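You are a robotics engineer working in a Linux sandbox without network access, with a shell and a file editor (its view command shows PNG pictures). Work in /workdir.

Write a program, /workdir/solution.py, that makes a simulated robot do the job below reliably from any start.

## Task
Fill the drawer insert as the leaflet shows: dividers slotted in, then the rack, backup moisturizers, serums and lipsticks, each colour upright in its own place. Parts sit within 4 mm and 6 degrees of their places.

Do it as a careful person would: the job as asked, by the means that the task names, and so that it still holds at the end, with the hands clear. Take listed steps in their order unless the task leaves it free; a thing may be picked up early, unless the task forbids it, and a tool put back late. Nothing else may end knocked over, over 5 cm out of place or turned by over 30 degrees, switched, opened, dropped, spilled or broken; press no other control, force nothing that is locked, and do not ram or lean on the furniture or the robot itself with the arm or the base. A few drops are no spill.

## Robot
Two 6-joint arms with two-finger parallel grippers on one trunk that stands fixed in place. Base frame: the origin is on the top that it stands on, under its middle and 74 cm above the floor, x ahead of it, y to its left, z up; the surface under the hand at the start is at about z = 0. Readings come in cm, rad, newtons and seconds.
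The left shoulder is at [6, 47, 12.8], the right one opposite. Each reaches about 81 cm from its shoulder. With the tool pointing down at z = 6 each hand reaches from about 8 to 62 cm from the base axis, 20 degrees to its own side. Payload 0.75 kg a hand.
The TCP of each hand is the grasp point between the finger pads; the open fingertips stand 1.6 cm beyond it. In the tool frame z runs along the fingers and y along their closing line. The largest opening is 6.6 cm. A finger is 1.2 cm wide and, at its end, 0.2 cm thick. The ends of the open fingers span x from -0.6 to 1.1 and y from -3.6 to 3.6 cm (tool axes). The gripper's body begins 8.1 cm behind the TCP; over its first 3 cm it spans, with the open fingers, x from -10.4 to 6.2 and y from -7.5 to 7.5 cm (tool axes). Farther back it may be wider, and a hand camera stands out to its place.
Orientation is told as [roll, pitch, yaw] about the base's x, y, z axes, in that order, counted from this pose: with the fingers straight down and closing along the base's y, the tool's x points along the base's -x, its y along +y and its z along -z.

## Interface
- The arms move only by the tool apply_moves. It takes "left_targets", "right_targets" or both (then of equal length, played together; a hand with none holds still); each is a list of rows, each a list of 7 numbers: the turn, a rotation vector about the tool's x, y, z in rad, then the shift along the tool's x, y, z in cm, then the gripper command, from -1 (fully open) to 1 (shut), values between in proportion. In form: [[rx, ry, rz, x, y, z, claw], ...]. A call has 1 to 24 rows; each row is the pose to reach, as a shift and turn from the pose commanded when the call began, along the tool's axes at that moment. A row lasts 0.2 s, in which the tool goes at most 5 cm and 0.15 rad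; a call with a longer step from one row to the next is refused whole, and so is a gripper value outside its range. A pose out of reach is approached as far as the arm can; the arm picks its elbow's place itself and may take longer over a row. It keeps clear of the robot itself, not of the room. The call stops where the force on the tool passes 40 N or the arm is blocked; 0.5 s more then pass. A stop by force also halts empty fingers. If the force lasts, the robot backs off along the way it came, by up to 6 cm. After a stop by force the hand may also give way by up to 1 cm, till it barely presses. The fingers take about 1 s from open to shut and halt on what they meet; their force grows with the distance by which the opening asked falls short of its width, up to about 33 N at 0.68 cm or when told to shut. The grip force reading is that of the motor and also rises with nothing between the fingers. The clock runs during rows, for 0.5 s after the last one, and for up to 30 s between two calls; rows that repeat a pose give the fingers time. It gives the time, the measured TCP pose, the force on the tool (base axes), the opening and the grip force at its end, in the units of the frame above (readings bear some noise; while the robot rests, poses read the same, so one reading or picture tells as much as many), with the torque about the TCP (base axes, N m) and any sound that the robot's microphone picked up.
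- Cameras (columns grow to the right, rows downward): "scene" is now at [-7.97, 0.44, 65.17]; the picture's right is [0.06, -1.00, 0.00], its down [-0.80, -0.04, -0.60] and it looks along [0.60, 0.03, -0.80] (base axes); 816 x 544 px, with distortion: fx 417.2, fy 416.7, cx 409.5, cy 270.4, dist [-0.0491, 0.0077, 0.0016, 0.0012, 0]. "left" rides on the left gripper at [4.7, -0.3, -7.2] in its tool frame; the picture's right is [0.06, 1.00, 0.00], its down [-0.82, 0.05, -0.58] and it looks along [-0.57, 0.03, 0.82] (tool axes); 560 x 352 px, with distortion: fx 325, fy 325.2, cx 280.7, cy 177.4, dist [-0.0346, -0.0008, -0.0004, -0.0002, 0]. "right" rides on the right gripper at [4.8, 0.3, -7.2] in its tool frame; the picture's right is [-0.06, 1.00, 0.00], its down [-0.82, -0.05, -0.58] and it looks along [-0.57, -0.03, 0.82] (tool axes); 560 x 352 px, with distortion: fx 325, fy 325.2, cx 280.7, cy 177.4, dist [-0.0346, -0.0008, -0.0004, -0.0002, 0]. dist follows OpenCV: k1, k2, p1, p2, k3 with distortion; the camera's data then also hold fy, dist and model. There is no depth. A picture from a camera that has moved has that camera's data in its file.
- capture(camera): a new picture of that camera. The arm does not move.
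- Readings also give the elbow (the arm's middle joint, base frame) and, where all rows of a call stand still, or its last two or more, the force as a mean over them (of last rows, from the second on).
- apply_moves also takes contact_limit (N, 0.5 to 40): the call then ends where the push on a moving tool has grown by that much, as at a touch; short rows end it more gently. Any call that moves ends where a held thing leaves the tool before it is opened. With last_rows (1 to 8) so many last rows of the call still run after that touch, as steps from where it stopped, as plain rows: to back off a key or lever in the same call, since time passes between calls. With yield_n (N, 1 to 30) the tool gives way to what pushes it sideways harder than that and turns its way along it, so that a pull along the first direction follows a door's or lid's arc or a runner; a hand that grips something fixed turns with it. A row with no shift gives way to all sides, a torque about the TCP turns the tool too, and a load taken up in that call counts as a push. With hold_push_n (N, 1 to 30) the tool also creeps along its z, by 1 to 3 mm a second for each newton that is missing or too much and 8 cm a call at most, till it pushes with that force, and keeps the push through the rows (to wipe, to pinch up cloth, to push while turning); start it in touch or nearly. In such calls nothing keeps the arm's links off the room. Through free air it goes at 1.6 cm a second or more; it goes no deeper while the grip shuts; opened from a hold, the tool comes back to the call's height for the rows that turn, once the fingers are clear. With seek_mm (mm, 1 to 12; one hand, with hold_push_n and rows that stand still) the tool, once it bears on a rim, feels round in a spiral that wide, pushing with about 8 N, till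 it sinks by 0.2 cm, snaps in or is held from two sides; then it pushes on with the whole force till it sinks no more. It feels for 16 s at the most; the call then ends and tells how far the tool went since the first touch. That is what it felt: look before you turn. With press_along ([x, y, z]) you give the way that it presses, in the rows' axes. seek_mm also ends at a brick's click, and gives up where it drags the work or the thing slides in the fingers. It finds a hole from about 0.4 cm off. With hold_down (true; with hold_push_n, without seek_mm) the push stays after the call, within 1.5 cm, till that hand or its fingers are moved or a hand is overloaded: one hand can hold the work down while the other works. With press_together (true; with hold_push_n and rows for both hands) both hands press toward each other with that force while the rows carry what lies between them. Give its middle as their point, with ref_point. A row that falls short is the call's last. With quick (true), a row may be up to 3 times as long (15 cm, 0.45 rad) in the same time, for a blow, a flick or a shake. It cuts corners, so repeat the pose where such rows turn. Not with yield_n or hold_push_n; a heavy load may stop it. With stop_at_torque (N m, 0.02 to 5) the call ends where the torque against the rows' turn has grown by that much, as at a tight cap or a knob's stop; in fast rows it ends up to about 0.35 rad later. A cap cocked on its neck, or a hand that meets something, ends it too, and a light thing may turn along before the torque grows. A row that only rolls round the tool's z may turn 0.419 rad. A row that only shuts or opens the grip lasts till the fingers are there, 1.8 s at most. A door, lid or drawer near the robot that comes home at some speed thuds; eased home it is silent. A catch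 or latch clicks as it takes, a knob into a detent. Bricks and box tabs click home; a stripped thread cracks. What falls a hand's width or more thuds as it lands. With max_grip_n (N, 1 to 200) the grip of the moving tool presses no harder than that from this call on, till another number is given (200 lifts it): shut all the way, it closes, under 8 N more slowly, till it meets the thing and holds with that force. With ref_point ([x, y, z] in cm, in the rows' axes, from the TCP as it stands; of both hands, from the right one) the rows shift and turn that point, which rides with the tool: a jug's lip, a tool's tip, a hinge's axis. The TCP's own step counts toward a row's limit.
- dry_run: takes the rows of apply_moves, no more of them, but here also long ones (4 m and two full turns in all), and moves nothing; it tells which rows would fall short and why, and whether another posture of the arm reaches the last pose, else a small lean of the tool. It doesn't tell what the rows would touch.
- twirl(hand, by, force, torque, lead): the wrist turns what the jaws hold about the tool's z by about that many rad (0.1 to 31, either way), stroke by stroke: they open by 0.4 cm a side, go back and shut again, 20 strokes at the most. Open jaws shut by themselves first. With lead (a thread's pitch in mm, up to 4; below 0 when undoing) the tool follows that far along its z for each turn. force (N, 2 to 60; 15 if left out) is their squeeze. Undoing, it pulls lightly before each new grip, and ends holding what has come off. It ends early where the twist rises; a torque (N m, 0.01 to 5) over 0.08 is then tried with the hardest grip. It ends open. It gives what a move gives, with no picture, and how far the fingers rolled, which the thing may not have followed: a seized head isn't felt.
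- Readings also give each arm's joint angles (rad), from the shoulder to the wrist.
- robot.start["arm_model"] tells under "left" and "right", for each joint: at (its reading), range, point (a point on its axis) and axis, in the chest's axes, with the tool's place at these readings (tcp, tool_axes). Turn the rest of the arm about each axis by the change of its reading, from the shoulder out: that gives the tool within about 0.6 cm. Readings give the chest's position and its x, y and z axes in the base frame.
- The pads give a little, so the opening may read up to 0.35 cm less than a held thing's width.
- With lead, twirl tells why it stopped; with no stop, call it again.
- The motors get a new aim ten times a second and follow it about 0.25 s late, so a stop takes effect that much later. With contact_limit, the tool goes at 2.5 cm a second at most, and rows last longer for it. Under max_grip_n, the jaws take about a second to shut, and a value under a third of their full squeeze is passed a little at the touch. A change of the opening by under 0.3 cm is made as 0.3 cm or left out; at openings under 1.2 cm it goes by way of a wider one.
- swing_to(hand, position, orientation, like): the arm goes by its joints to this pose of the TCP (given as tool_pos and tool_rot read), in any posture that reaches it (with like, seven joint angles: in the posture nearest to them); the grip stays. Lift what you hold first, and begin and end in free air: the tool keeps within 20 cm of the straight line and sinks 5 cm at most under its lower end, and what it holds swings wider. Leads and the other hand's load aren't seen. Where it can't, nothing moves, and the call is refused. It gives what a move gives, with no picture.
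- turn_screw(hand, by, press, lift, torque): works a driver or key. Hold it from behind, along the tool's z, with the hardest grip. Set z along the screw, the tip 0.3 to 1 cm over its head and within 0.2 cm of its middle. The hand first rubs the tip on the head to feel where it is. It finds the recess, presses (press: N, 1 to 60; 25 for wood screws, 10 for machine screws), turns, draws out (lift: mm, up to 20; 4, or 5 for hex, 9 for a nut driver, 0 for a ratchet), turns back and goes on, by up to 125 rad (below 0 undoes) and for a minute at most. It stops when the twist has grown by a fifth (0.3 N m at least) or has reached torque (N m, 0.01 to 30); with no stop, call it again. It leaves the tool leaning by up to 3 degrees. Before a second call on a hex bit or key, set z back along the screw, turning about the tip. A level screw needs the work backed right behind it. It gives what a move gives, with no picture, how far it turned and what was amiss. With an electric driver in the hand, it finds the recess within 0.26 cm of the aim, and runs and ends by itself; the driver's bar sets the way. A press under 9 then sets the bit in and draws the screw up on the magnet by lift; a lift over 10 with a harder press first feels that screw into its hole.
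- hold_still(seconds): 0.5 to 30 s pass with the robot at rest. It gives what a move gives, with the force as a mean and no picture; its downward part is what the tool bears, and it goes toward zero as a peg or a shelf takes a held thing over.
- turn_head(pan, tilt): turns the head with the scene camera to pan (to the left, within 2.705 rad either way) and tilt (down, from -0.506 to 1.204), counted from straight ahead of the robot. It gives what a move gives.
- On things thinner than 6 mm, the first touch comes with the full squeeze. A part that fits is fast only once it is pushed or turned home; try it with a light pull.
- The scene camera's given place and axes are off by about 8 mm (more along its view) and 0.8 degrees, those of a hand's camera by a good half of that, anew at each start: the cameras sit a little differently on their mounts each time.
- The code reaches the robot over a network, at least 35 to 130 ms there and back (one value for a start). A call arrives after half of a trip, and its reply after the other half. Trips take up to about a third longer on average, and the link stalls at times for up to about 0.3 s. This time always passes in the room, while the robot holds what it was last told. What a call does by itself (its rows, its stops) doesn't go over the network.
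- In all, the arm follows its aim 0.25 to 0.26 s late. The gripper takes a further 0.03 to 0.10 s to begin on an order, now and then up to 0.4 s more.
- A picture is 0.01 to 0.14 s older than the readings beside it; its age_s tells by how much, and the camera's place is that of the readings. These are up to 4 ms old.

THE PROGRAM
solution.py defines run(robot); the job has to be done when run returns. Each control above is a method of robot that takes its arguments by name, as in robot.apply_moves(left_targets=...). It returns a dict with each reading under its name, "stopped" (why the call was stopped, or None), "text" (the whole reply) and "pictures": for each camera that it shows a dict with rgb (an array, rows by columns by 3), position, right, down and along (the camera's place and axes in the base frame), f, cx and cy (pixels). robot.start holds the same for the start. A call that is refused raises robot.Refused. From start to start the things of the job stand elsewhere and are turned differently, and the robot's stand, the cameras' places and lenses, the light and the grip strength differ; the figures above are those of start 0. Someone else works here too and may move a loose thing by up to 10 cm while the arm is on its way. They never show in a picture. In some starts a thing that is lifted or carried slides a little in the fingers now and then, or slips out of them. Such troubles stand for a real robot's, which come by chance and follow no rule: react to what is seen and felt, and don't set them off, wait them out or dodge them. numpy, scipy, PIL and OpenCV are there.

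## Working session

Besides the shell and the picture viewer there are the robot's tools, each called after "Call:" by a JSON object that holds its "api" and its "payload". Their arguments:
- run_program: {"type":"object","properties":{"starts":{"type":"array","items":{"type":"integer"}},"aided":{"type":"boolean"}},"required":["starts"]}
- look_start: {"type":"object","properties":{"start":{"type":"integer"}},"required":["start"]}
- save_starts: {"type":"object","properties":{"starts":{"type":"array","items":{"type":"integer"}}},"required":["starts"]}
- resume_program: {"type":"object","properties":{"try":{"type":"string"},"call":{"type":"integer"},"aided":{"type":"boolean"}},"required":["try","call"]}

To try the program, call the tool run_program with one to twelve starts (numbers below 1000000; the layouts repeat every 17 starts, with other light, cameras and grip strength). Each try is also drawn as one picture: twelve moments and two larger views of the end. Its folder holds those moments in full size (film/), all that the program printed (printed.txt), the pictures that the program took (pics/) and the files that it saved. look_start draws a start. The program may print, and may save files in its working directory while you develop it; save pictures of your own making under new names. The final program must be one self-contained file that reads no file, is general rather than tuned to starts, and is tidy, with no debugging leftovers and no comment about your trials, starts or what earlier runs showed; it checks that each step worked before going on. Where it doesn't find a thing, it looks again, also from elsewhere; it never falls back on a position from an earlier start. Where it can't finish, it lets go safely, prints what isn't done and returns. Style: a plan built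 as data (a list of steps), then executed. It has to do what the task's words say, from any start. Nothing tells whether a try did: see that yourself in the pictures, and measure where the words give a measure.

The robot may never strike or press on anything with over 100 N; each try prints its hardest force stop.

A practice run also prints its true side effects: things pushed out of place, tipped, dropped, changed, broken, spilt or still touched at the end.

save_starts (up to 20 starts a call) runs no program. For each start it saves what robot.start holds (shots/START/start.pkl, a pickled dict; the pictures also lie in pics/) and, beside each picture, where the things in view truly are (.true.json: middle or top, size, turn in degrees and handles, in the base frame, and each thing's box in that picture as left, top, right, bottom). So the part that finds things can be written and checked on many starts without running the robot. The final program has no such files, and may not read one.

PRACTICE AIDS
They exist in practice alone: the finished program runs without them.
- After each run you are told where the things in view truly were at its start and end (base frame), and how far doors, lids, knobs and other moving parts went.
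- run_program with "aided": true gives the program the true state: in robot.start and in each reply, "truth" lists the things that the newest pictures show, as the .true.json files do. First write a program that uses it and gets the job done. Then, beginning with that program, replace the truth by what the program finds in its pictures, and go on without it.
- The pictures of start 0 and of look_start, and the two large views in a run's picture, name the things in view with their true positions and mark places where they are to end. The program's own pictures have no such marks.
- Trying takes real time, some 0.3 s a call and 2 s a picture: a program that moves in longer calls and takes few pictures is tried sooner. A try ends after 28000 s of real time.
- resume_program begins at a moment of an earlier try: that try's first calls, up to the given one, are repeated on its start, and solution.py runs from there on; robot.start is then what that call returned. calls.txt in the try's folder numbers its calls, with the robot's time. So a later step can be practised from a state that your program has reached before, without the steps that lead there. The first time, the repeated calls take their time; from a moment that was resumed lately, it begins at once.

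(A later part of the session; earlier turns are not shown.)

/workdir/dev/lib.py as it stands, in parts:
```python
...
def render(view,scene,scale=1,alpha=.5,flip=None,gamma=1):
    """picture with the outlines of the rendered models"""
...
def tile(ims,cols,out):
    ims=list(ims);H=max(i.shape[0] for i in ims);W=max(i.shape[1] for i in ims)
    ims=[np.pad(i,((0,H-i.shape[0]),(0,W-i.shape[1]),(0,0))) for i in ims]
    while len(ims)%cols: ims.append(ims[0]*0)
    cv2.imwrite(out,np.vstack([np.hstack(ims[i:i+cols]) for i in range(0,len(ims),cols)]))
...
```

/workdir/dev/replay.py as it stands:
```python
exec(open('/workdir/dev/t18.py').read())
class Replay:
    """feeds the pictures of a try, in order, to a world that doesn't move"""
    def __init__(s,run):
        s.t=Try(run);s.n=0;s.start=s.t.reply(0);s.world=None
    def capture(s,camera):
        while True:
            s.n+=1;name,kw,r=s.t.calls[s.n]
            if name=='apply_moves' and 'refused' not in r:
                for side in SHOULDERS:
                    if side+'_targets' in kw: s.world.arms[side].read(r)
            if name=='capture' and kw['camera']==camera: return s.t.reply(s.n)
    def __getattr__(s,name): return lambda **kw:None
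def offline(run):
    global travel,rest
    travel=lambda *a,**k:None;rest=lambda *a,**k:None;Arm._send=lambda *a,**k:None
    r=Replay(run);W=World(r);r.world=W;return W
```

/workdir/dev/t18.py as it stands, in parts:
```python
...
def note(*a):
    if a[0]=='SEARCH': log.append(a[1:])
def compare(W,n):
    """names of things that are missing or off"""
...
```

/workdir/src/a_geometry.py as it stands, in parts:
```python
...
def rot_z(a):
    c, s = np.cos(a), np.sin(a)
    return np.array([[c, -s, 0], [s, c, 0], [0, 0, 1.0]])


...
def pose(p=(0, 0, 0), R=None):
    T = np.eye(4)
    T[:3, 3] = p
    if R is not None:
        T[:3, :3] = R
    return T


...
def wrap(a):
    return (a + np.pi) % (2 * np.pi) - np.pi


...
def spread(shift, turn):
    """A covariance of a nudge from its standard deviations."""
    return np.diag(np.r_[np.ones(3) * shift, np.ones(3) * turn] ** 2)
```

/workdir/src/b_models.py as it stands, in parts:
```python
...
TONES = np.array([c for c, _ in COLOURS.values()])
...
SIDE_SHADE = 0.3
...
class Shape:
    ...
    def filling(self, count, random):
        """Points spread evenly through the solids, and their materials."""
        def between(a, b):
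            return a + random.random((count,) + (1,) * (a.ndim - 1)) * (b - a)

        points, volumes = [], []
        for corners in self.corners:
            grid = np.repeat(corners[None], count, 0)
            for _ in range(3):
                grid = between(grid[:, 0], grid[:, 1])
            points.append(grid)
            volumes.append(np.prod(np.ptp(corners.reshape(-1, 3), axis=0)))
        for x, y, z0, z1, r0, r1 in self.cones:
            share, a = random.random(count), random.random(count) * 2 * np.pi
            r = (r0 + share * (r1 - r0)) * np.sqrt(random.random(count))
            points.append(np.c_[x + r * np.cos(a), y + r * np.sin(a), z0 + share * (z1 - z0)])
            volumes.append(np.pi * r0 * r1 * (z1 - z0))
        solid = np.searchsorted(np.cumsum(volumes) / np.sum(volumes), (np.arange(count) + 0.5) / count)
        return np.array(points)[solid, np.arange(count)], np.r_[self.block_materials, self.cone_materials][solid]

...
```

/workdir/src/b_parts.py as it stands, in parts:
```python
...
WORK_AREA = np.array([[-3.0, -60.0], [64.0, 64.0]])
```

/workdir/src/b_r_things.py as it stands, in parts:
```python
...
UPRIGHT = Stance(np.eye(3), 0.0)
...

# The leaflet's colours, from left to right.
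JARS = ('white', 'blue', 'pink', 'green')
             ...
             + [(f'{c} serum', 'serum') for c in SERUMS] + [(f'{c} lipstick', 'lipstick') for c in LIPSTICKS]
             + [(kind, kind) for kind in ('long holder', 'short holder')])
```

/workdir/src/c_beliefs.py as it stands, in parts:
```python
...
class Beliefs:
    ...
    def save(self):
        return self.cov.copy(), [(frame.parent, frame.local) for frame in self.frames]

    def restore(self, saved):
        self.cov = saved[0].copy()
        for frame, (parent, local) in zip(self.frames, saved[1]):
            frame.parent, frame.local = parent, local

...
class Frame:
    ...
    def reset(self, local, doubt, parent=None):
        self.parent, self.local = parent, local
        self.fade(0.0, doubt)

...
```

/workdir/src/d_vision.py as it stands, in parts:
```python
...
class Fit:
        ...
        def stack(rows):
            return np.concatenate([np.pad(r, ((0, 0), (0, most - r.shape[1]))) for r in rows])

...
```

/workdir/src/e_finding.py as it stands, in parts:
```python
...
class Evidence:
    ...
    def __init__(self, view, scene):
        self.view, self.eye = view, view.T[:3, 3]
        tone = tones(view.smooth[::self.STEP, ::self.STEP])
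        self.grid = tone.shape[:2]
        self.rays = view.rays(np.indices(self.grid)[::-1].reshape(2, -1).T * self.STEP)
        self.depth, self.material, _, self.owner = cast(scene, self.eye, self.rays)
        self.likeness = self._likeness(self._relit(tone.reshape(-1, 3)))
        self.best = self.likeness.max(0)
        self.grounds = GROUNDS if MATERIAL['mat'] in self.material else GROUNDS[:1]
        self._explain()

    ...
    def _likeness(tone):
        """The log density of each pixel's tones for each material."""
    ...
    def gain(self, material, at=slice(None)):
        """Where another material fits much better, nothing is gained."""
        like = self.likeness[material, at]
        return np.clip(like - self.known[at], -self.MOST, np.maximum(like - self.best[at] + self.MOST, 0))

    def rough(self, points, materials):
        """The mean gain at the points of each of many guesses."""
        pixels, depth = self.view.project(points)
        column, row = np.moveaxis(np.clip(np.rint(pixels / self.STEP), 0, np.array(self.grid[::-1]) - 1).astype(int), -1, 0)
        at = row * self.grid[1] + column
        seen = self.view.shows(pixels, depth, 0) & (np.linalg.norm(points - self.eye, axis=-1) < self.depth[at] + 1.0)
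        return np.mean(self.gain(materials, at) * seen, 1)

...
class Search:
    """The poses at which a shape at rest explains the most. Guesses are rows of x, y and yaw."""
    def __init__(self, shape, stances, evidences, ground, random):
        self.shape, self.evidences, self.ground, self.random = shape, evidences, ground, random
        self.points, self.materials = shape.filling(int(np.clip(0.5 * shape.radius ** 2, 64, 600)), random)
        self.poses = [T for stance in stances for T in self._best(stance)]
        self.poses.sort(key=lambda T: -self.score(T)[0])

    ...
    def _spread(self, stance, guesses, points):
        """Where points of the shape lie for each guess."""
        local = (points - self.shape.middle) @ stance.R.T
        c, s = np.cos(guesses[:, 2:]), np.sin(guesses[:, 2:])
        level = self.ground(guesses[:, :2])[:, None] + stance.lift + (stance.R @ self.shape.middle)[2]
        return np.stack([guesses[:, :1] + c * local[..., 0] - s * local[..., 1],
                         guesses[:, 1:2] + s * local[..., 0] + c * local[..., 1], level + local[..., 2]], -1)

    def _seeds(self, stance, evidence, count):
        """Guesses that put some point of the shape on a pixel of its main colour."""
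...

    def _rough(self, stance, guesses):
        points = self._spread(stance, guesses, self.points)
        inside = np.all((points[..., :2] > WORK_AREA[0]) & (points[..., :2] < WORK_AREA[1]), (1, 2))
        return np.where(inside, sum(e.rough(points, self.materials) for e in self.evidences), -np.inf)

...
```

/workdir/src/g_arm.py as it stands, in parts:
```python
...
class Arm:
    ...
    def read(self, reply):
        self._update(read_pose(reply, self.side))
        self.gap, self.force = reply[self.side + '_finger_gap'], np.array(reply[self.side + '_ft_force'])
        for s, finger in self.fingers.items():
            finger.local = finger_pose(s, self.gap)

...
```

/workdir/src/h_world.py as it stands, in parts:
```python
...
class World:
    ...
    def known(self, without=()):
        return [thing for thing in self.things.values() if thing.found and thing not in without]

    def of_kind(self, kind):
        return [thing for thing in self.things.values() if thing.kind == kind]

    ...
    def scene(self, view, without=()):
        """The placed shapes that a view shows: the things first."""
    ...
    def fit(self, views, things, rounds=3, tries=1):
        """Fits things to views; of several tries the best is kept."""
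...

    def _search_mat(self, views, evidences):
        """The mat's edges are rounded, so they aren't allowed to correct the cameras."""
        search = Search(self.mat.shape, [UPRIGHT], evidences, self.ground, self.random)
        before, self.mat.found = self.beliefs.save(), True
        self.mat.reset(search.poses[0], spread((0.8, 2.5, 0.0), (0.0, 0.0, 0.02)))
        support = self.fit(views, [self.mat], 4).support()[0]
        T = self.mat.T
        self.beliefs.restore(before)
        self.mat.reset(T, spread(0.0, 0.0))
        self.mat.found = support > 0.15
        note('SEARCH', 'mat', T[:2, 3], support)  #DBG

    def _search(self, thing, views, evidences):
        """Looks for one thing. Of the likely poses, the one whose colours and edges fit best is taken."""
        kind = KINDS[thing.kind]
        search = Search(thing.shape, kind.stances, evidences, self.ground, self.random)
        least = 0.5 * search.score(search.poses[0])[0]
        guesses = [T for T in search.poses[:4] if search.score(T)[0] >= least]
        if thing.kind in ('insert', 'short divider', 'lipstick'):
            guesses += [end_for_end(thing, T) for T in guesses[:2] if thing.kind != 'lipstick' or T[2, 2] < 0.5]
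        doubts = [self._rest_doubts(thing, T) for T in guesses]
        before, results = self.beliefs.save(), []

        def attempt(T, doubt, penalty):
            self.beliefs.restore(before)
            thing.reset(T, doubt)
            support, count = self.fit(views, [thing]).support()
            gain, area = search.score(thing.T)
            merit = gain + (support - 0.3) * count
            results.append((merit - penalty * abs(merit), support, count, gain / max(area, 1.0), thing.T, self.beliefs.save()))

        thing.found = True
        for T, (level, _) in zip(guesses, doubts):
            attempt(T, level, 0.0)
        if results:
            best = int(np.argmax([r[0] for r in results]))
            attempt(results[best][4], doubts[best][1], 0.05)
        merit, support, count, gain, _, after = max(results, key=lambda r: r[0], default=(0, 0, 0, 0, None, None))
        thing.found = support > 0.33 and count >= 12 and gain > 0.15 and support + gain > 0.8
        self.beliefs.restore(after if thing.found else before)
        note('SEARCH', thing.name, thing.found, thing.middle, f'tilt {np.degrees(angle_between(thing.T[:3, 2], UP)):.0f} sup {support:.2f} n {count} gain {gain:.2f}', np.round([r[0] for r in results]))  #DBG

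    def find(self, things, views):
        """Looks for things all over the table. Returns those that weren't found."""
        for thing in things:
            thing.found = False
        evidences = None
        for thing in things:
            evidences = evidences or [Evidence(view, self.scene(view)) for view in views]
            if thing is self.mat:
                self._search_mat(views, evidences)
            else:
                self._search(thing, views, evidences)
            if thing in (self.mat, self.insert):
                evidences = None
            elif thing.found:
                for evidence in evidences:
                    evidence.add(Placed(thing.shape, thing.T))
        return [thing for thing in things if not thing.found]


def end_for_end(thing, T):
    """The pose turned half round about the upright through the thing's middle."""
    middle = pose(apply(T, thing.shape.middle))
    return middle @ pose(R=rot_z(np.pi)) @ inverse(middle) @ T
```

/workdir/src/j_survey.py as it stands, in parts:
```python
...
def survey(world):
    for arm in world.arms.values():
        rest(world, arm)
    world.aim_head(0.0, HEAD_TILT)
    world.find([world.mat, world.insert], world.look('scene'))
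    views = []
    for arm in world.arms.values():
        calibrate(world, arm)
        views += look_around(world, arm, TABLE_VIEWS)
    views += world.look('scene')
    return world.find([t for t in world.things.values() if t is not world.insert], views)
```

View /workdir/start0/pics/000_scene.png

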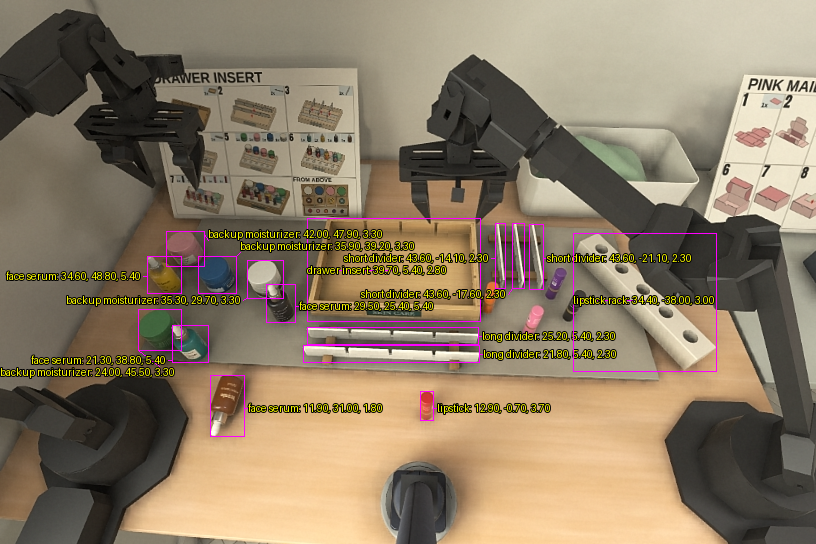

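```bash
cd /workdir; cat dev/t17.py dev/t18.py dev/t21.py; cp -r src bak/src_002; python3 - <<'E'
import json
d=json.load(open('/workdir/shots/0/pics/000_scene.true.json')) if __import__('os').path.exists('/workdir/shots/0/pics/000_scene.true.json') else None
print(type(d), str(d)[:1500])
E
ls shots/0 shots/0/pics; ls runs/008_start0 runs/008_start0/pics
```

```text
exec(open('/workdir/dev/lib.py').read())
# measures the tones of the materials next to the mat, from the true poses
def truth(n):
    t=json.load(open(f'shots/{n}/pics/000_scene.true.json'));return t if isinstance(t,list) else t['things']
SH=[insert_shape()]+[divider_shape(LONG_HALF,SHORT_GROOVES,True)]*2+[divider_shape(SHORT_HALF,SHORT_NOTCHES,False)]*3+[jar_shape(c+' jar') for c in('white','blue','pink','green')]+[serum_shape(c+' serum') for c in('brown','black','yellow','teal')]+[rack_shape(),lipstick_shape('red lipstick')]
def true_scene(n):
    tr=truth(n);dy=-5*(n in(4,15))
    sc=[Placed(s,pose((*t['centre'][:2],t['foot_top_z'][0]),rot_z(np.radians(t['yaw']+(90 if k==0 else 0))))) for k,(t,s) in enumerate(zip(tr,SH)) if t['tilt']<1]
    return sc+[Placed(mat_shape(),pose((35.9,5.45+dy,0))),Placed(holder_shape(10.6,3.45),pose((23.5,5.4+dy,.9),rot_z(np.pi/2))),Placed(holder_shape(4.47,5.25),pose((43.6,-17.6+dy,.9)))]
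if __name__=='__main__':
  data={}
  for n in range(17):
    S=pickle.load(open(f'shots/{n}/start.pkl','rb'));B=Beliefs();T,_=pickle.load(open(f'shots/{n}/cal.pkl','rb'));v=View(S['pictures']['scene'],Frame(B,None,T));parts=[]
    for side in SHOULDERS:
        T=read_pose(S,side);parts+=arm_parts(side,backward(side,T),T,6.6)
    W,H=v.size;px=np.stack(np.meshgrid(np.arange(W),np.arange(H)),-1).reshape(-1,2)
    d,m,nr,o=cast(FIXTURES+parts+true_scene(n),v.T[:3,3],v.rays(px));m=m.reshape(H,W);tn=tones(v.smooth);nz=nr[:,2].reshape(H,W)
    mat=m==MATERIAL['mat'];ref=np.median(tn[mat],0);res=tn-ref
    w=np.zeros((H,W),np.float32);val=np.zeros((H,W),np.float32)
    for name in('mat','table'):
        k=MATERIAL[name];r=res-TONES[k];ww=(m==k)*np.exp(-.5*np.sum((r/TONE_SPREADS[k]/[2,1.5,1.5])**2,2));w+=ww;val+=ww*r[...,0]
    loc=cv2.GaussianBlur(val,(0,0),30)/(cv2.GaussianBlur(w,(0,0),30)+.02);res[...,0]-=loc
    print(n,ref,end=' | ')
    for name,k in MATERIAL.items():
        mask=cv2.erode((m==k).astype(np.uint8),np.ones((3,3)))>0
        if mask.sum()>5: x=np.c_[res[mask],nz[mask]];data.setdefault(name,[]).append(x[np.random.randint(len(x),size=400)])
  print()
  for name,x in data.items():
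    each=np.array([np.median(a,0) for a in x]);x=np.concatenate(x);q=np.percentile(x[:,:3],[16,50,84],axis=0);top=x[:,3]>.8
    print(f'{name:14s}',q[1].round(2),((q[2]-q[0])/2).round(2),'between starts',each.std(0)[:3].round(2),'top/side',*[round(float(np.median(x[k,0])),2) if k.sum() else None for k in(top,~top)],'   old',TONES[MATERIAL[name]])
exec(open('/workdir/dev/t17.py').read().split("if __name__")[0])
class R:
    def __init__(s,n): s.start=pickle.load(open(f'shots/{n}/start.pkl','rb'))
    def capture(s,camera): return s.start
ims=[];log=[]
def note(*a):
    if a[0]=='SEARCH': log.append(a[1:])
def compare(W,n):
    """names of things that are missing or off"""
    tr=truth(n);out=[];D0=(W.insert.middle-tr[0]['centre'])*[1,1,0]
    names=['insert']+['long divider']*2+['short divider']*3+[c+' jar' for c in JARS]+[c+' serum' for c in SERUMS]+['rack','red lipstick']
    for name,t in zip(names,tr):
        c=[th for th in W.known() if th.name.startswith(name)]
        if not c: out.append(name+' MISSING');continue
        th=min(c,key=lambda th:norm(th.middle-t['centre']-D0));d=th.middle-t['centre']-D0;tilt=np.degrees(angle_between(th.T[:3,2],UP))
        yaw=np.degrees(wrap(heading(th.T[:3,0])-np.radians(t['yaw']+90*(name=='insert')))) if name in('insert','short divider') else 0
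        if norm(d)>LIMIT or abs(tilt-t['tilt'])>4 or abs(yaw)>2: out.append(f"{name} off {d.round(1)} tilt {tilt:.0f}/{t['tilt']} yaw {yaw:.0f}")
    return list(dict.fromkeys(o[:32] for o in out))+[t.name+' MISSING' for t in W.things.values() if not t.found and (t.kind=='lipstick' or 'holder' in t.kind)]
LIMIT=1.2
if __name__=='__main__' and 't18' in sys.argv[0]:
  for n in map(int,sys.argv[1:]):
    W=World(R(n));W.head.reset(told_pose(W.robot.start['pictures']['scene']),HEAD_DOUBT);t=time.time();log.clear()
    vs=W.look('scene');W.find(list(W.things.values()),vs);v=vs[0]
    print(n,round(time.time()-t,1),(W.mat.T[:2,3]-(W.insert.middle-truth(n)[0]['centre'])[:2]).round(1),*compare(W,n),sep=' | ')
    if len(sys.argv)==2:
        for l in log: print(*l)
    ims.append(render(v,W.scene(v),gamma=.7)[130:460,60:790])
  tile(ims,2,'v/a.png')
exec(open('/workdir/dev/replay.py').read())
F0=World.fit
np.set_printoptions(precision=2)
def show(d): return np.r_[d[:3],np.degrees(d[3:])]
def fit(s,views,things,rounds=3,tries=1):
    F=F0(s,views,things,rounds,tries);c=views[0].camera
    if c!='scene' and (VERB or list(things)==[s.insert]):
        a=s.arms[c];print(' ',c[0],f'{F.support()[0]:.2f} {norm(F.moved):.1f}','ins',show(offset(s.insert.T,TI)),'mount',show(offset(a.camera.local,a.told_mount)),'flex',show(offset(a.tool.local,pose()))[:3])
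    return F
World.fit=fit;VERB=False
for run in sys.argv[1:]:
    n=int(run.split('start')[1])%17;tr=truth(n)[0];TI=pose((*tr['centre'][:2],.9),rot_z(np.radians(tr['yaw']+90)))
    W=offline(run);W.aim_head(0,0);v=W.look('scene');W.find([W.mat,W.insert],v);print(run,show(offset(W.insert.T,TI)),show(np.sqrt(np.diag(W.beliefs.doubt(W.insert)))))
    for a in W.arms.values(): calibrate(W,a);[W.look(a.side) for _ in range(3)]
<class 'dict'> {'time_s': 0.0, 'things': [{'name': 'drawer insert', 'centre': [39.7, 5.4, 2.8], 'size': [29.8, 20.6, 3.7], 'yaw': -90.0, 'tilt': 0, 'foot_top_z': [0.9, 4.6], 'box': [307, 218, 480, 321]}, {'name': 'long divider', 'centre': [25.2, 5.4, 2.3], 'size': [28.7, 0.4, 2.8], 'yaw': -90.0, 'tilt': 0, 'foot_top_z': [0.9, 3.7], 'box': [307, 327, 478, 344]}, {'name': 'long divider', 'centre': [21.8, 5.4, 2.3], 'size': [28.7, 0.4, 2.8], 'yaw': -90.0, 'tilt': 0, 'foot_top_z': [0.9, 3.7], 'box': [303, 345, 479, 362]}, {'name': 'short divider', 'centre': [43.6, -14.1, 2.3], 'size': [14.1, 0.4, 2.8], 'yaw': 0.0, 'tilt': 0, 'foot_top_z': [0.9, 3.7], 'box': [495, 223, 505, 288]}, {'name': 'short divider', 'centre': [43.6, -17.6, 2.3], 'size': [14.1, 0.4, 2.8], 'yaw': 0.0, 'tilt': 0, 'foot_top_z': [0.9, 3.7], 'box': [512, 223, 524, 288]}, {'name': 'short divider', 'centre': [43.6, -21.1, 2.3], 'size': [14.1, 0.4, 2.8], 'yaw': 0.0, 'tilt': 0, 'foot_top_z': [0.9, 3.7], 'box': [529, 224, 543, 289]}, {'name': 'backup moisturizer', 'centre': [35.3, 29.7, 3.3], 'size': [5.4, 5.4, 4.8], 'yaw': -59.0, 'tilt': 0, 'foot_top_z': [0.9, 5.7], 'box': [247, 260, 283, 298]}, {'name': 'backup moisturizer', 'centre': [35.9, 39.2, 3.3], 'size': [5.4, 5.4, 4.8], 'yaw': -147.0, 'tilt': 0, 'foot_top_z': [0.9, 5.7], 'box': [198, 256, 236, 293]}, {'name': 'backup moisturizer', 'centre':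 [42.0, 47.9, 3.3], 'size': [5.4, 5.4, 4.8], 'yaw': -84.0, 'tilt': 0, 'foot_top_z': [0.9, 5.7], 'box': [166, 231, 204, 266]}, {'name': 
shots/0:
cal.pkl
pics
start.pkl

shots/0/pics:
000_left.json
000_left.png
000_left.true.json
000_right.json
000_right.png
000_right.true.json
000_scene.json
000_scene.png
000_scene.true.json
runs/008_start0:
calls.txt
film
film.png
notes.txt
pics
printed.txt
replies.pkl
solution.py

runs/008_start0/pics:
000_left.json
000_left.png
000_right.json
000_right.png
000_scene.json
000_scene.png
006_scene.json
006_scene.png
007_scene.json
007_scene.png
009_left.json
009_left.png
012_left.json
012_left.png
014_left.json
014_left.png
016_left.json
016_left.png
019_left.json
019_left.png
021_left.json
021_left.png
024_left.json
024_left.png
026_left.json
026_left.png
029_left.json
029_left.png
033_right.json
033_right.png
035_right.json
035_right.png
037_right.json
037_right.png
040_right.json
040_right.png
042_right.json
042_right.png
045_right.json
045_right.png
047_right.json
047_right.png
050_right.json
050_right.png
052_right.json
052_right.png
055_scene.json
055_scene.png
```

```bash
cd /workdir; cat > dev/t22.py <<'E'
exec(open('/workdir/dev/replay.py').read())
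ims=[]
for run in sys.argv[1:]:
    n=int(run.split('start')[1])%17;log.clear();t=time.time()
    W=offline(run);kept=[]
    L=World.look
    def look(s,*c):
        v=L(s,*c);kept.extend(v);return v
    World.look=look
    survey(W);World.look=L
    print(run,round(time.time()-t),*compare(W,n),sep=' | ')
    if len(sys.argv)==2:
        for l in log: print(*l)
        vs=[v for v in kept if v.camera!='scene'];vs=vs[6:9]+vs[15:18]
        tile([render(v,W.scene(v),gamma=.7) for v in vs],3,'v/a.png');cv2.imwrite('v/b.png',render(kept[-1],W.scene(kept[-1]),gamma=.7))
E
export OMP_NUM_THREADS=1; rm -f v/a.png; (python3 dev/t22.py 008_start8 008_start10 008_start11 > /tmp/o1 2>&1 &  python3 dev/t22.py 008_start0; wait; cat /tmp/o1)
```

```text
008_start0 | 39 | long divider MISSING | short divider MISSING | white jar MISSING | brown serum MISSING | black serum MISSING | rack MISSING | long holder MISSING | short holder MISSING
mat [35.204  4.968] 0.6023376477486625
insert True [39.933  5.004  2.727] tilt 1 sup 0.78 n 359 gain 1.75 [1165. 1073. 1110. 1118. 1104.]
mat [ 33.831 -13.593] 0.05160916149256468
rack False [0.    0.    2.075] tilt 0 sup 0.00 n 0 gain 0.00 []
white jar False [0.    0.    2.475] tilt 0 sup 0.23 n 201 gain 0.19 [-2.  3. -9. -1.  1.]
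blue jar True [36.507 38.992  3.014] tilt 4 sup 0.61 n 159 gain 1.58 [136. 134. 135.  79. 141.]
pink jar True [42.635 47.722  2.861] tilt 2 sup 0.65 n 125 gain 1.01 [89. 60. 94. 97. 97.]
green jar True [24.484 45.377  2.482] tilt 0 sup 0.53 n 157 gain 1.32 [105. 105.  69. 105. 100.]
long divider 1 False [0.  0.  1.4] tilt 0 sup 0.31 n 500 gain 0.81 [65. 65. 86.]
long divider 2 False [0.  0.  1.4] tilt 0 sup 0.29 n 500 gain 0.82 [71. 67. 14. 77.]
short divider 1 False [0.  0.  1.4] tilt 0 sup 0.23 n 204 gain 1.14 [42. 33. 31. 32. 26. -3.]
short divider 2 False [0.  0.  1.4] tilt 0 sup 0.26 n 208 gain 0.97 [32. 29. 37. 37. 38. -1.]
short divider 3 False [0.  0.  1.4] tilt 0 sup 0.24 n 223 gain 0.95 [34. 32. 30. 34. 35. 19.]
brown serum False [0.    0.    4.535] tilt 0 sup 0.25 n 183 gain 0.53 [39. 41. 26. 40.]
black serum False [0.    0.    4.535] tilt 0 sup 0.00 n 0 gain 0.00 []
yellow serum True [35.105 48.549  4.538] tilt 0 sup 0.61 n 95 gain 1.56 [59. 79. 78. 33. 77.]
teal serum True [21.664 38.584  4.54 ] tilt 0 sup 0.64 n 124 gain 0.94 [68. 68. 69. 66.]
red lipstick True [13.307 -1.03   3.699] tilt 0 sup 0.82 n 106 gain 1.64 [100.  99. 100.  80.]
pink lipstick True [ 27.894 -18.169   4.625] tilt 1 sup 0.59 n 124 gain 1.56 [63. 63. 62. 78.]
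orange lipstick True [ 32.347 -11.434   4.466] tilt 0 sup 0.75 n 153 gain 2.00 [124. 123. 125.  48. 136.]
purple lipstick True [ 35.75  -23.249   4.38 ] tilt 0 sup 0.75 n 75 gain 1.74 [57. 59. 56. 16. 63.]
black lipstick True [ 31.266 -25.636   4.354] tilt 1 sup 0.42 n 91 gain 0.91 [19. 17. 14. 26.]
long holder False [0.    0.    0.465] tilt 0 sup 0.36 n 86 gain 0.07 [ 0.  7. -1.]
short holder False [0.    0.    0.465] tilt 0 sup 0.00 n 0 gain 0.00 []
008_start8 | 39 | long divider MISSING | short divider off [-18.4  18.7   | short divider off [-18.4  22.2   | short divider off [-18.4  25.7   | white jar MISSING | pink jar MISSING | black serum MISSING | rack MISSING | black lipstick MISSING | long holder MISSING | short holder MISSING
008_start10 | 39 | long divider MISSING | short divider MISSING | white jar MISSING | blue jar off [ 0.2  0.5 -0.6] ti | pink jar MISSING | black serum MISSING | rack MISSING | black lipstick MISSING | long holder MISSING | short holder MISSING
008_start11 | 41 | long divider MISSING | short divider MISSING | white jar MISSING | pink jar MISSING | black serum MISSING | rack off [-14.2  36.6  -1. ] til | short holder MISSING
```

```bash
cd /workdir; python3 - <<'E'
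import re
p='src/h_world.py';s=open(p).read()
old=s[s.index("    def _search_mat"):s.index("    def _search(self")]
new='''    def fit_mat(self, views, T):
        """The mat's edges are rounded, so they aren't allowed to correct the cameras."""
        before, self.mat.found = self.beliefs.save(), True
        self.mat.reset(T, spread((0.8, 2.5, 0.0), (0.0, 0.0, 0.02)))
        support = self.fit(views, [self.mat], 4).support()[0]
        T = self.mat.T
        self.beliefs.restore(before)
        self.mat.reset(T, spread(0.0, 0.0))
        self.mat.found = support > 0.15
        note('SEARCH', 'mat', T[:2, 3], support)  #DBG

'''
s=s.replace(old,new)
s=s.replace("self._search_mat(views, evidences)","self.fit_mat(views, Search(thing.shape, [UPRIGHT], evidences, self.ground, self.random).poses[0])")
open(p,'w').write(s)
p='src/j_survey.py';s=open(p).read()
s=s.replace("    return world.find([t for t in world.things.values() if t is not world.insert], views)","    world.fit_mat(views, world.mat.T)\n    return world.find([t for t in world.things.values() if not t.found], views)")
open(p,'w').write(s)
E
export OMP_NUM_THREADS=1; rm -f v/a.png; (python3 dev/t22.py 008_start8 008_start10  > /tmp/o1 2>&1 &  python3 dev/t22.py 008_start0; wait; cat /tmp/o1)
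```

```text
008_start0 | 38 | short divider MISSING | black serum MISSING | short holder MISSING
mat [35.204  4.968] 0.6023376477486625
insert True [39.933  5.004  2.727] tilt 1 sup 0.78 n 359 gain 1.75 [1165. 1073. 1110. 1118. 1104.]
mat [35.812  5.059] 0.6529117477171523
rack True [ 34.644 -38.297   3.119] tilt 1 sup 0.77 n 619 gain 1.16 [707. 695. 673.]
white jar True [35.667 29.449  3.375] tilt 0 sup 0.87 n 285 gain 1.72 [353. 195. 351. 208. 338.]
blue jar True [36.335 38.921  3.374] tilt 0 sup 0.66 n 161 gain 1.93 [183. 181. 120. 180. 177.]
pink jar True [42.599 47.585  3.327] tilt 1 sup 0.78 n 117 gain 1.76 [105. 114. 158. 158. 151.]
green jar True [24.591 45.32   3.368] tilt 0 sup 0.75 n 158 gain 1.98 [176. 105. 108. 171. 163.]
long divider 1 True [22.249  5.287  2.296] tilt 0 sup 0.52 n 507 gain 1.72 [288. 285. 199.]
long divider 2 True [25.658  5.22   2.299] tilt 0 sup 0.64 n 575 gain 1.37 [378. 373. 353.]
short divider 1 False [0.  0.  1.4] tilt 0 sup 0.32 n 142 gain 0.29 [16. 11. 11.  9. 10.]
short divider 2 False [0.  0.  1.4] tilt 0 sup 0.35 n 140 gain 0.29 [14. 19. -1.]
short divider 3 False [0.  0.  1.4] tilt 0 sup 0.39 n 106 gain 0.11 [14. 12. 10.]
brown serum True [12.482 30.845  1.798] tilt 90 sup 0.79 n 63 gain 1.31 [70. 15. 68.]
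black serum False [0.    0.    4.535] tilt 0 sup 0.71 n 201 gain 0.08 [87. 81.]
yellow serum True [35.192 48.426  5.488] tilt 1 sup 0.74 n 89 gain 1.56 [88. 90. 50. 87. 85.]
teal serum True [21.882 38.565  5.431] tilt 0 sup 0.67 n 123 gain 1.01 [73. 74. 72. 69.]
red lipstick True [13.321 -0.948  3.718] tilt 0 sup 0.82 n 109 gain 1.85 [107. 106. 108. 101.]
pink lipstick True [ 27.829 -18.278   4.615] tilt 0 sup 0.89 n 124 gain 1.98 [131. 130. 129. 123.]
orange lipstick True [ 32.311 -11.484   4.602] tilt 0 sup 0.78 n 151 gain 1.77 [135. 137. 139. 131.]
purple lipstick True [ 35.621 -23.309   4.61 ] tilt 0 sup 0.82 n 78 gain 2.10 [79. 79. 80. 75.]
black lipstick True [ 31.158 -25.694   4.612] tilt 0 sup 0.89 n 91 gain 1.11 [71. 73. 74. 71.]
long holder True [ 17.189 -43.914   0.498] tilt 1 sup 0.48 n 22 gain 1.20 [8. 8. 9.]
short holder False [0.    0.    0.465] tilt 0 sup 0.00 n 0 gain 0.00 []
008_start8 | 38 | short divider MISSING | short holder MISSING
008_start10 | 36 | short divider MISSING | blue jar off [ 0.1  0.3 -0.4] ti | long holder MISSING | short holder MISSING
```

View /workdir/v/a.png

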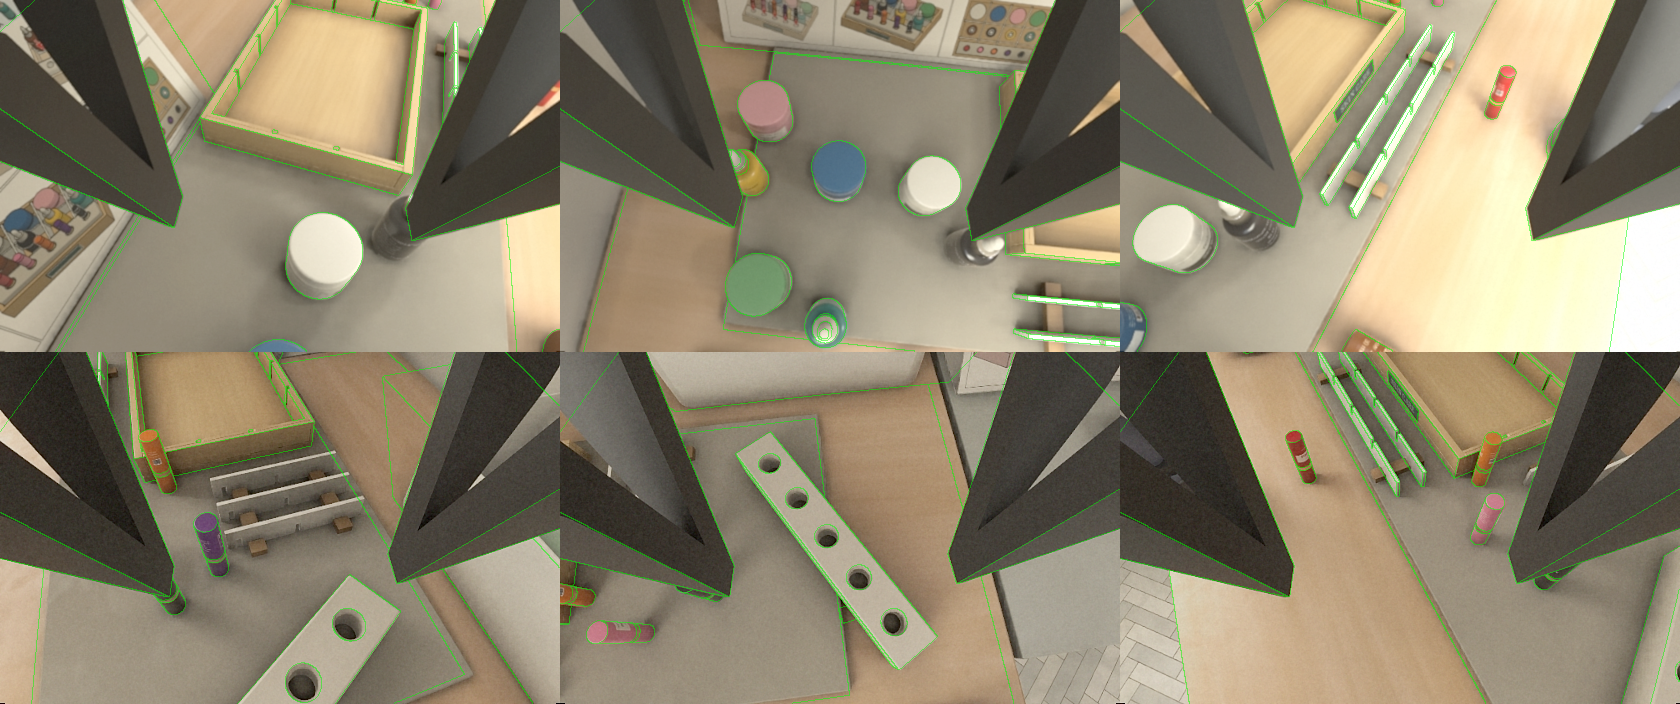

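View /workdir/v/b.png

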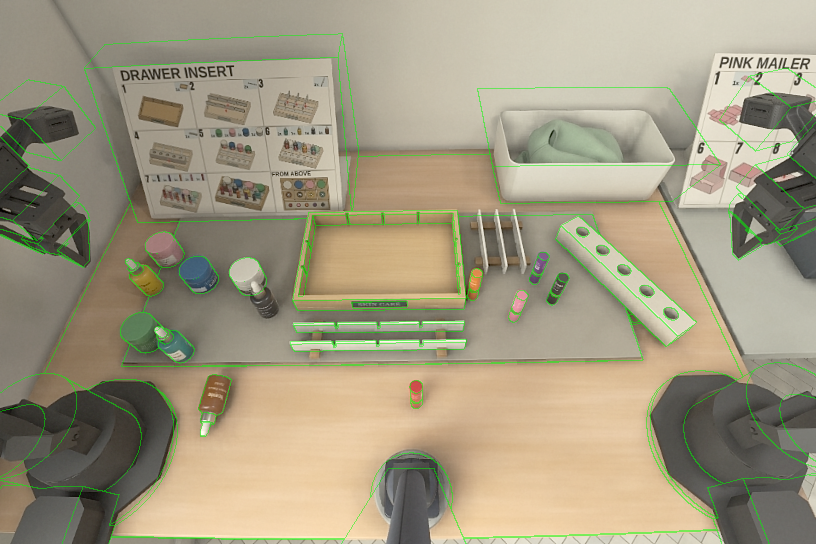

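```bash
cd /workdir; python3 - <<'E'
p='src/e_finding.py';s=open(p).read()
s=s.replace('''        """Where another material fits much better, nothing is gained."""
        like = self.likeness[material, at]
        return np.clip(like - self.known[at], -self.MOST, np.maximum(like - self.best[at] + self.MOST, 0))
''','''        """Little is lost where the material fits at all, and nothing is gained where another fits much better."""
        like = self.likeness[material, at]
        least = np.clip(like - self.peaks[material] + self.MOST, -self.MOST, -0.1)
        return np.clip(like - self.known[at], least, np.maximum(like - self.best[at] + self.MOST, 0))
''')
s=s.replace("        self.best = self.likeness.max(0)\n","        self.best, self.peaks = self.likeness.max(0), np.diag(self._likeness(TONES - [0.4 * SIDE_SHADE, 0, 0]))\n")
s=s.replace("int(np.clip(0.5 * shape.radius ** 2, 64, 600))","int(np.clip(12 * shape.radius, 64, 500))")
open(p,'w').write(s)
p='src/b_models.py';s=open(p).read()
s=s.replace('''"""Points spread evenly through the solids, and their materials."""
        def between(a, b):
            return a + random.random((count,) + (1,) * (a.ndim - 1)) * (b - a)

''','''"""Points spread through the solids, half of them on their tops, and their materials."""
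''')
s=s.replace('''            for _ in range(3):
                grid = between(grid[:, 0], grid[:, 1])
''','''            for most in (1, 1, 2):
                share = np.minimum(random.random((count,) + (1,) * (grid.ndim - 2)) * most, 1)
                grid = grid[:, 0] + share * (grid[:, 1] - grid[:, 0])
''')
s=s.replace("share, a = random.random(count), random.random(count) * 2 * np.pi","share, a = np.minimum(random.random(count) * 2, 1), random.random(count) * 2 * np.pi")
open(p,'w').write(s)
p='src/h_world.py';s=open(p).read()
s=s.replace("support > 0.33 and count >= 12 and gain > 0.15 and support + gain > 0.8","support > 0.35 and count >= 12 and gain > 0.05 and support + 0.3 * min(gain, 1.0) > 0.62")
s=s.replace('''            else:
                self._search(thing, views, evidences)
''','''            elif thing.kind in HOLDERS:
                self._fit_holder(thing, views)
            else:
                self._search(thing, views, evidences)
''')
s=s.replace('''    def _search(self, thing''','''    def _fit_holder(self, holder, views):
        """A holder lies under its dividers."""
        dividers = self.of_kind(HOLDERS[holder.kind])
        holder.found = all(divider.found for divider in dividers)
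        if holder.found:
            middle = np.median([divider.T[:3, 3] for divider in dividers], 0)
            holder.reset(pose(middle, dividers[0].T[:3, :3]), spread((0.3, 0.3, 0.0), (0.0, 0.0, 0.01)))
            self.fit(views, [holder])

    def _search(self, thing''')
open(p,'w').write(s)
p='src/b_r_things.py';s=open(p).read()
s=s.replace("# The leaflet's colours","HOLDERS = {'long holder': 'long divider', 'short holder': 'short divider'}\n\n# The leaflet's colours")
s=s.replace("for kind in ('long holder', 'short holder')]","for kind in HOLDERS]")
open(p,'w').write(s)
E
export OMP_NUM_THREADS=1; rm -f v/a.png; (python3 dev/t22.py 008_start8 008_start10 008_start11 > /tmp/o1 2>&1 &  python3 dev/t22.py 008_start0;python3 dev/t22.py 008_start14 008_start16; wait; cat /tmp/o1)
```

```text
008_start0 | 37 | short divider off [ 0.1  3.4 -0. | brown serum MISSING
mat [35.11  12.213] 0.54089273574582
insert True [39.843  5.977  2.786] tilt 0 sup 0.75 n 388 gain 1.75 [1114. 1137.  633. 1166. 1116. 1103.]
mat [35.817  5.129] 0.6456536298189663
rack True [ 34.844 -38.165   3.154] tilt 1 sup 0.77 n 620 gain 1.41 [795. 575. 778. 759.]
white jar True [35.706 29.633  3.383] tilt 0 sup 0.87 n 282 gain 1.84 [363. 365. 365. 213. 355.]
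blue jar True [36.332 39.103  3.375] tilt 0 sup 0.68 n 160 gain 1.95 [186. 185. 184. 125. 175.]
pink jar True [42.458 47.769  3.343] tilt 1 sup 0.79 n 118 gain 1.83 [163. 113. 161. 160. 154.]
green jar True [24.462 45.399  3.368] tilt 0 sup 0.74 n 158 gain 1.99 [176. 175. 111. 111. 164.]
long divider 1 True [22.299  5.395  2.298] tilt 0 sup 0.52 n 511 gain 1.72 [290. 290. 249. 220.]
long divider 2 True [25.693  5.424  2.305] tilt 0 sup 0.65 n 569 gain 1.42 [386. 276. 378. 359.]
short divider 1 True [ 44.14  -17.628   2.303] tilt 0 sup 0.72 n 150 gain 0.28 [74. 50. 66. 54. 71.]
short divider 2 True [ 40.599 -21.153   2.307] tilt 0 sup 0.59 n 149 gain 0.32 [52. 56. 48.]
short divider 3 True [ 44.026 -14.245   2.337] tilt 0 sup 0.75 n 178 gain 0.17 [81. 88. 84.]
brown serum False [0.    0.    4.535] tilt 0 sup 0.35 n 105 gain 0.78 [30. 15. 13. 32.]
black serum True [29.888 25.387  5.421] tilt 0 sup 0.73 n 201 gain 0.66 [120. 121. 118. 118.]
yellow serum True [34.932 48.663  5.454] tilt 0 sup 0.74 n 91 gain 1.81 [87. 97. 53. 99. 93.]
teal serum True [21.61  38.718  5.307] tilt 0 sup 0.68 n 121 gain 1.40 [85. 85. 86. 80.]
red lipstick True [13.266 -0.792  3.722] tilt 0 sup 0.83 n 104 gain 1.86 [106. 106. 106. 102.]
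pink lipstick True [ 27.853 -18.083   4.615] tilt 0 sup 0.90 n 125 gain 2.07 [133. 135. 134. 127.]
orange lipstick True [ 32.297 -11.294   4.604] tilt 0 sup 0.78 n 148 gain 1.80 [138. 139. 138. 132.]
purple lipstick True [ 35.67  -23.112   4.607] tilt 0 sup 0.81 n 78 gain 2.06 [79. 77. 79. 72.]
black lipstick True [ 31.207 -25.526   4.609] tilt 0 sup 0.89 n 93 gain 1.29 [78. 78. 77. 73.]
008_start14 | 38 | short divider off [-0.  -3.6  0. | rack off [-0.2  4.9  0.4] tilt 3 | short holder MISSING
008_start16 | 36 | long divider off [-0.  -3.2 -0.  | short divider MISSING | rack off [5.5 0.2 0.1] tilt 1/0  | short holder MISSING
008_start8 | 36 | short divider off [-0.  -3.7  0. | short divider off [-0.  -0.2  0. | short divider off [ 0.1 -0.  -0. | black serum MISSING | short holder MISSING
008_start10 | 38 | short divider MISSING | blue jar off [-0.1  0.2 -0.4] ti | black serum MISSING | short holder MISSING
008_start11 | 37 | short divider off [ 0.  -3.6 -0. | black serum MISSING | short holder MISSING
```

```bash
cd /workdir; python3 - <<'E'
p='src/e_finding.py';s=open(p).read()
old=s[s.index("    def _rough(self"):]
new='''    def _rough(self, stance, guesses, count):
        points = self._spread(stance, guesses, self.points[:count])
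        inside = np.all((points[..., :2] > WORK_AREA[0]) & (points[..., :2] < WORK_AREA[1]), (1, 2))
        return np.where(inside, sum(e.rough(points, self.materials[:count]) for e in self.evidences), -np.inf)

    def _distinct(self, guesses, merits, count, apart):
        chosen = []
        for _ in range(count):
            best = int(np.argmax(merits))
            chosen.append(guesses[best])
            gap = guesses - guesses[best]
            merits = np.where((np.hypot(gap[:, 0], gap[:, 1]) < apart) & (np.abs(wrap(gap[:, 2])) < 0.6), -np.inf, merits)
        return np.array(chosen)

    def _improved(self, stance, guesses, share, count):
        """Tries random steps along the shape's own axes, and keeps the best for each guess."""
        extent = np.abs(stance.R @ (self.shape.high - self.shape.low))[:2]
        steps = self.random.normal(size=(len(guesses), 24, 3)) * share * np.r_[extent + 3, (extent.min() + 3) / self.shape.radius]
        steps *= self.random.random(steps.shape) < 0.5
        steps[:, 0] = 0
        c, s = np.cos(guesses[:, 2:]), np.sin(guesses[:, 2:])
        along, across, turn = np.moveaxis(steps, -1, 0)
        tries = guesses[:, None] + np.stack([c * along - s * across, s * along + c * across, turn], -1)
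        merits = self._rough(stance, tries.reshape(-1, 3), count).reshape(len(guesses), -1)
        return tries[np.arange(len(guesses)), merits.argmax(1)], merits.max(1)

    def _best(self, stance):
        few, apart = len(self.points) // 5, min(0.5 * self.shape.radius, 2.5)
        guesses = np.concatenate([self._seeds(stance, e, 1500 // len(self.evidences)) for e in self.evidences])
        merits = self._rough(stance, guesses, few)
        for kept, count, shares in ((16, few, (0.3, 0.2, 0.12, 0.08)), (4, len(self.points), (0.2, 0.12, 0.12, 0.06, 0.03))):
            guesses = self._distinct(guesses, merits, kept, apart)
            for share in shares:
                guesses, merits = self._improved(stance, guesses, share, count)
        guesses = self._distinct(guesses, merits, 3, 0.6 * apart)
        origins = self._spread(stance, guesses, np.zeros((1, 3)))[:, 0]
        return [pose(p, rot_z(yaw) @ stance.R) for p, yaw in zip(origins, guesses[:, 2])]
'''
s=s.replace(old,new)
s=s.replace("shape.filling(int(np.clip(12 * shape.radius, 64, 500)), random)","shape.filling(int(np.clip(50 * shape.radius, 300, 2000)), random)")
open(p,'w').write(s)
p='src/b_models.py';s=open(p).read()
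s=s.replace("(np.arange(count) + 0.5) / count)\n        return np.array(points)[solid","np.arange(1, count + 1) * 0.618034 % 1)\n        return np.array(points)[solid")
open(p,'w').write(s)
p='src/h_world.py';s=open(p).read()
s=s.replace('''        if thing.kind in ('insert', 'short divider', 'lipstick'):
            guesses += [end_for_end(thing, T) for T in guesses[:2] if thing.kind != 'lipstick' or T[2, 2] < 0.5]
''','''        guesses += [end_for_end(thing, T) for T in guesses[:2] if kind.turns == 1 or T[2, 2] < 0.5]
''')
open(p,'w').write(s)
E
sed -i 's/return list(dict.fromkeys(o\[:32\] for o in out))/return list(dict.fromkeys(o[:52] for o in out))/' dev/t18.py
export OMP_NUM_THREADS=1; rm -f v/a.png; (python3 dev/t22.py 008_start8 008_start10 008_start11 > /tmp/o1 2>&1 &  python3 dev/t22.py 008_start0 008_start14 008_start16; wait; cat /tmp/o1)
```

```text
008_start0 | 43 | brown serum MISSING
008_start14 | 42 | short divider off [ 0.  -3.6  0. ] tilt 0/0 yaw 180 | short divider off [ 0.  -0.1  0. ] tilt 0/0 yaw 180 | rack off [-0.1  2.   0.2] tilt 4/3 yaw 0 | short holder MISSING
008_start16 | 41 | short divider MISSING | short holder MISSING
008_start8 | 42 | black serum MISSING
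008_start10 | 46 | short divider MISSING | blue jar off [-0.1  0.3 -0.4] tilt 7/21 yaw 0 | brown serum off [ 3.7 -0.2 -0.3] tilt 95/90 yaw 0 | black serum MISSING | short holder MISSING
008_start11 | 40 | short divider off [ 0.  -3.6 -0. ] tilt 0/0 yaw -0 | black serum MISSING | short holder MISSING
```

```bash
cd /workdir; export OMP_NUM_THREADS=1; rm -f v/a.png; python3 dev/t22.py 008_start10
```

```text
008_start10 | 40 | short divider MISSING | blue jar off [-0.1  0.3 -0.4] tilt 7/21 yaw 0 | brown serum off [ 3.7 -0.2 -0.3] tilt 95/90 yaw 0 | black serum MISSING | short holder MISSING
mat [34.974  5.909] 0.6451323168497064
insert True [40.812  5.811  2.851] tilt 1 sup 0.78 n 364 gain 1.69 [1132. 1132.  964. 1133. 1133. 1084.]
mat [35.536  5.332] 0.6623474747295807
rack True [ 37.279 -34.18    2.976] tilt 0 sup 0.79 n 860 gain 0.77 [740. 739. 703.]
white jar True [37.965 27.837  3.377] tilt 0 sup 0.88 n 205 gain 1.37 [244. 246. 155. 246. 236.]
blue jar True [31.869 50.738  2.69 ] tilt 7 sup 0.68 n 87 gain 1.74 [107. 107. 111.  82. 101.]
pink jar True [37.673 36.972  3.362] tilt 0 sup 0.78 n 201 gain 1.74 [244. 245. 243. 159. 234.]
green jar True [47.082 27.639  3.368] tilt 0 sup 0.70 n 179 gain 1.37 [128. 126. 194. 118. 139. 138. 186.]
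long divider 1 True [25.344  5.6    2.296] tilt 0 sup 0.76 n 451 gain 1.28 [311. 364. 313. 330.]
long divider 2 True [21.93   5.611  2.305] tilt 0 sup 0.64 n 465 gain 1.67 [320. 318. 318. 308.]
short divider 1 False [0.  0.  1.4] tilt 0 sup 0.13 n 195 gain 0.16 [-113.  -28.  -34. -116.  -23.  -29.]
short divider 2 False [0.  0.  1.4] tilt 0 sup 0.14 n 201 gain 0.21 [-21. -19. -31.]
short divider 3 False [0.  0.  1.4] tilt 0 sup 0.44 n 265 gain 0.01 [ -19.  -43.   37.  -76.  -18. -112.]
brown serum True [16.713 28.653  1.466] tilt 96 sup 0.39 n 156 gain 1.00 [ 60.  49.  27.  24. -31.   2.  63.]
black serum False [0.    0.    4.535] tilt 0 sup 0.00 n 0 gain 0.00 []
yellow serum True [22.46  48.707  5.508] tilt 0 sup 0.65 n 124 gain 1.48 [88. 89. 90. 85.]
teal serum True [ 8.215 12.33   4.544] tilt 0 sup 0.62 n 140 gain 1.12 [95. 91. 89. 87.]
red lipstick True [15.92   1.434  3.708] tilt 0 sup 0.80 n 103 gain 1.74 [ 99. 101.  98.  97.]
pink lipstick True [ 31.835 -40.77    3.707] tilt 0 sup 0.72 n 56 gain 2.15 [55. 55. 55. 49.]
orange lipstick True [ 32.502 -11.821   4.585] tilt 0 sup 0.78 n 151 gain 1.77 [141. 140. 139. 127.]
purple lipstick True [ 33.075 -27.853   4.584] tilt 0 sup 0.72 n 143 gain 1.78 [111. 106. 109. 100.]
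black lipstick True [ 32.165 -20.239   4.605] tilt 0 sup 0.86 n 110 gain 1.31 [97. 95. 95. 30. 84.]
```

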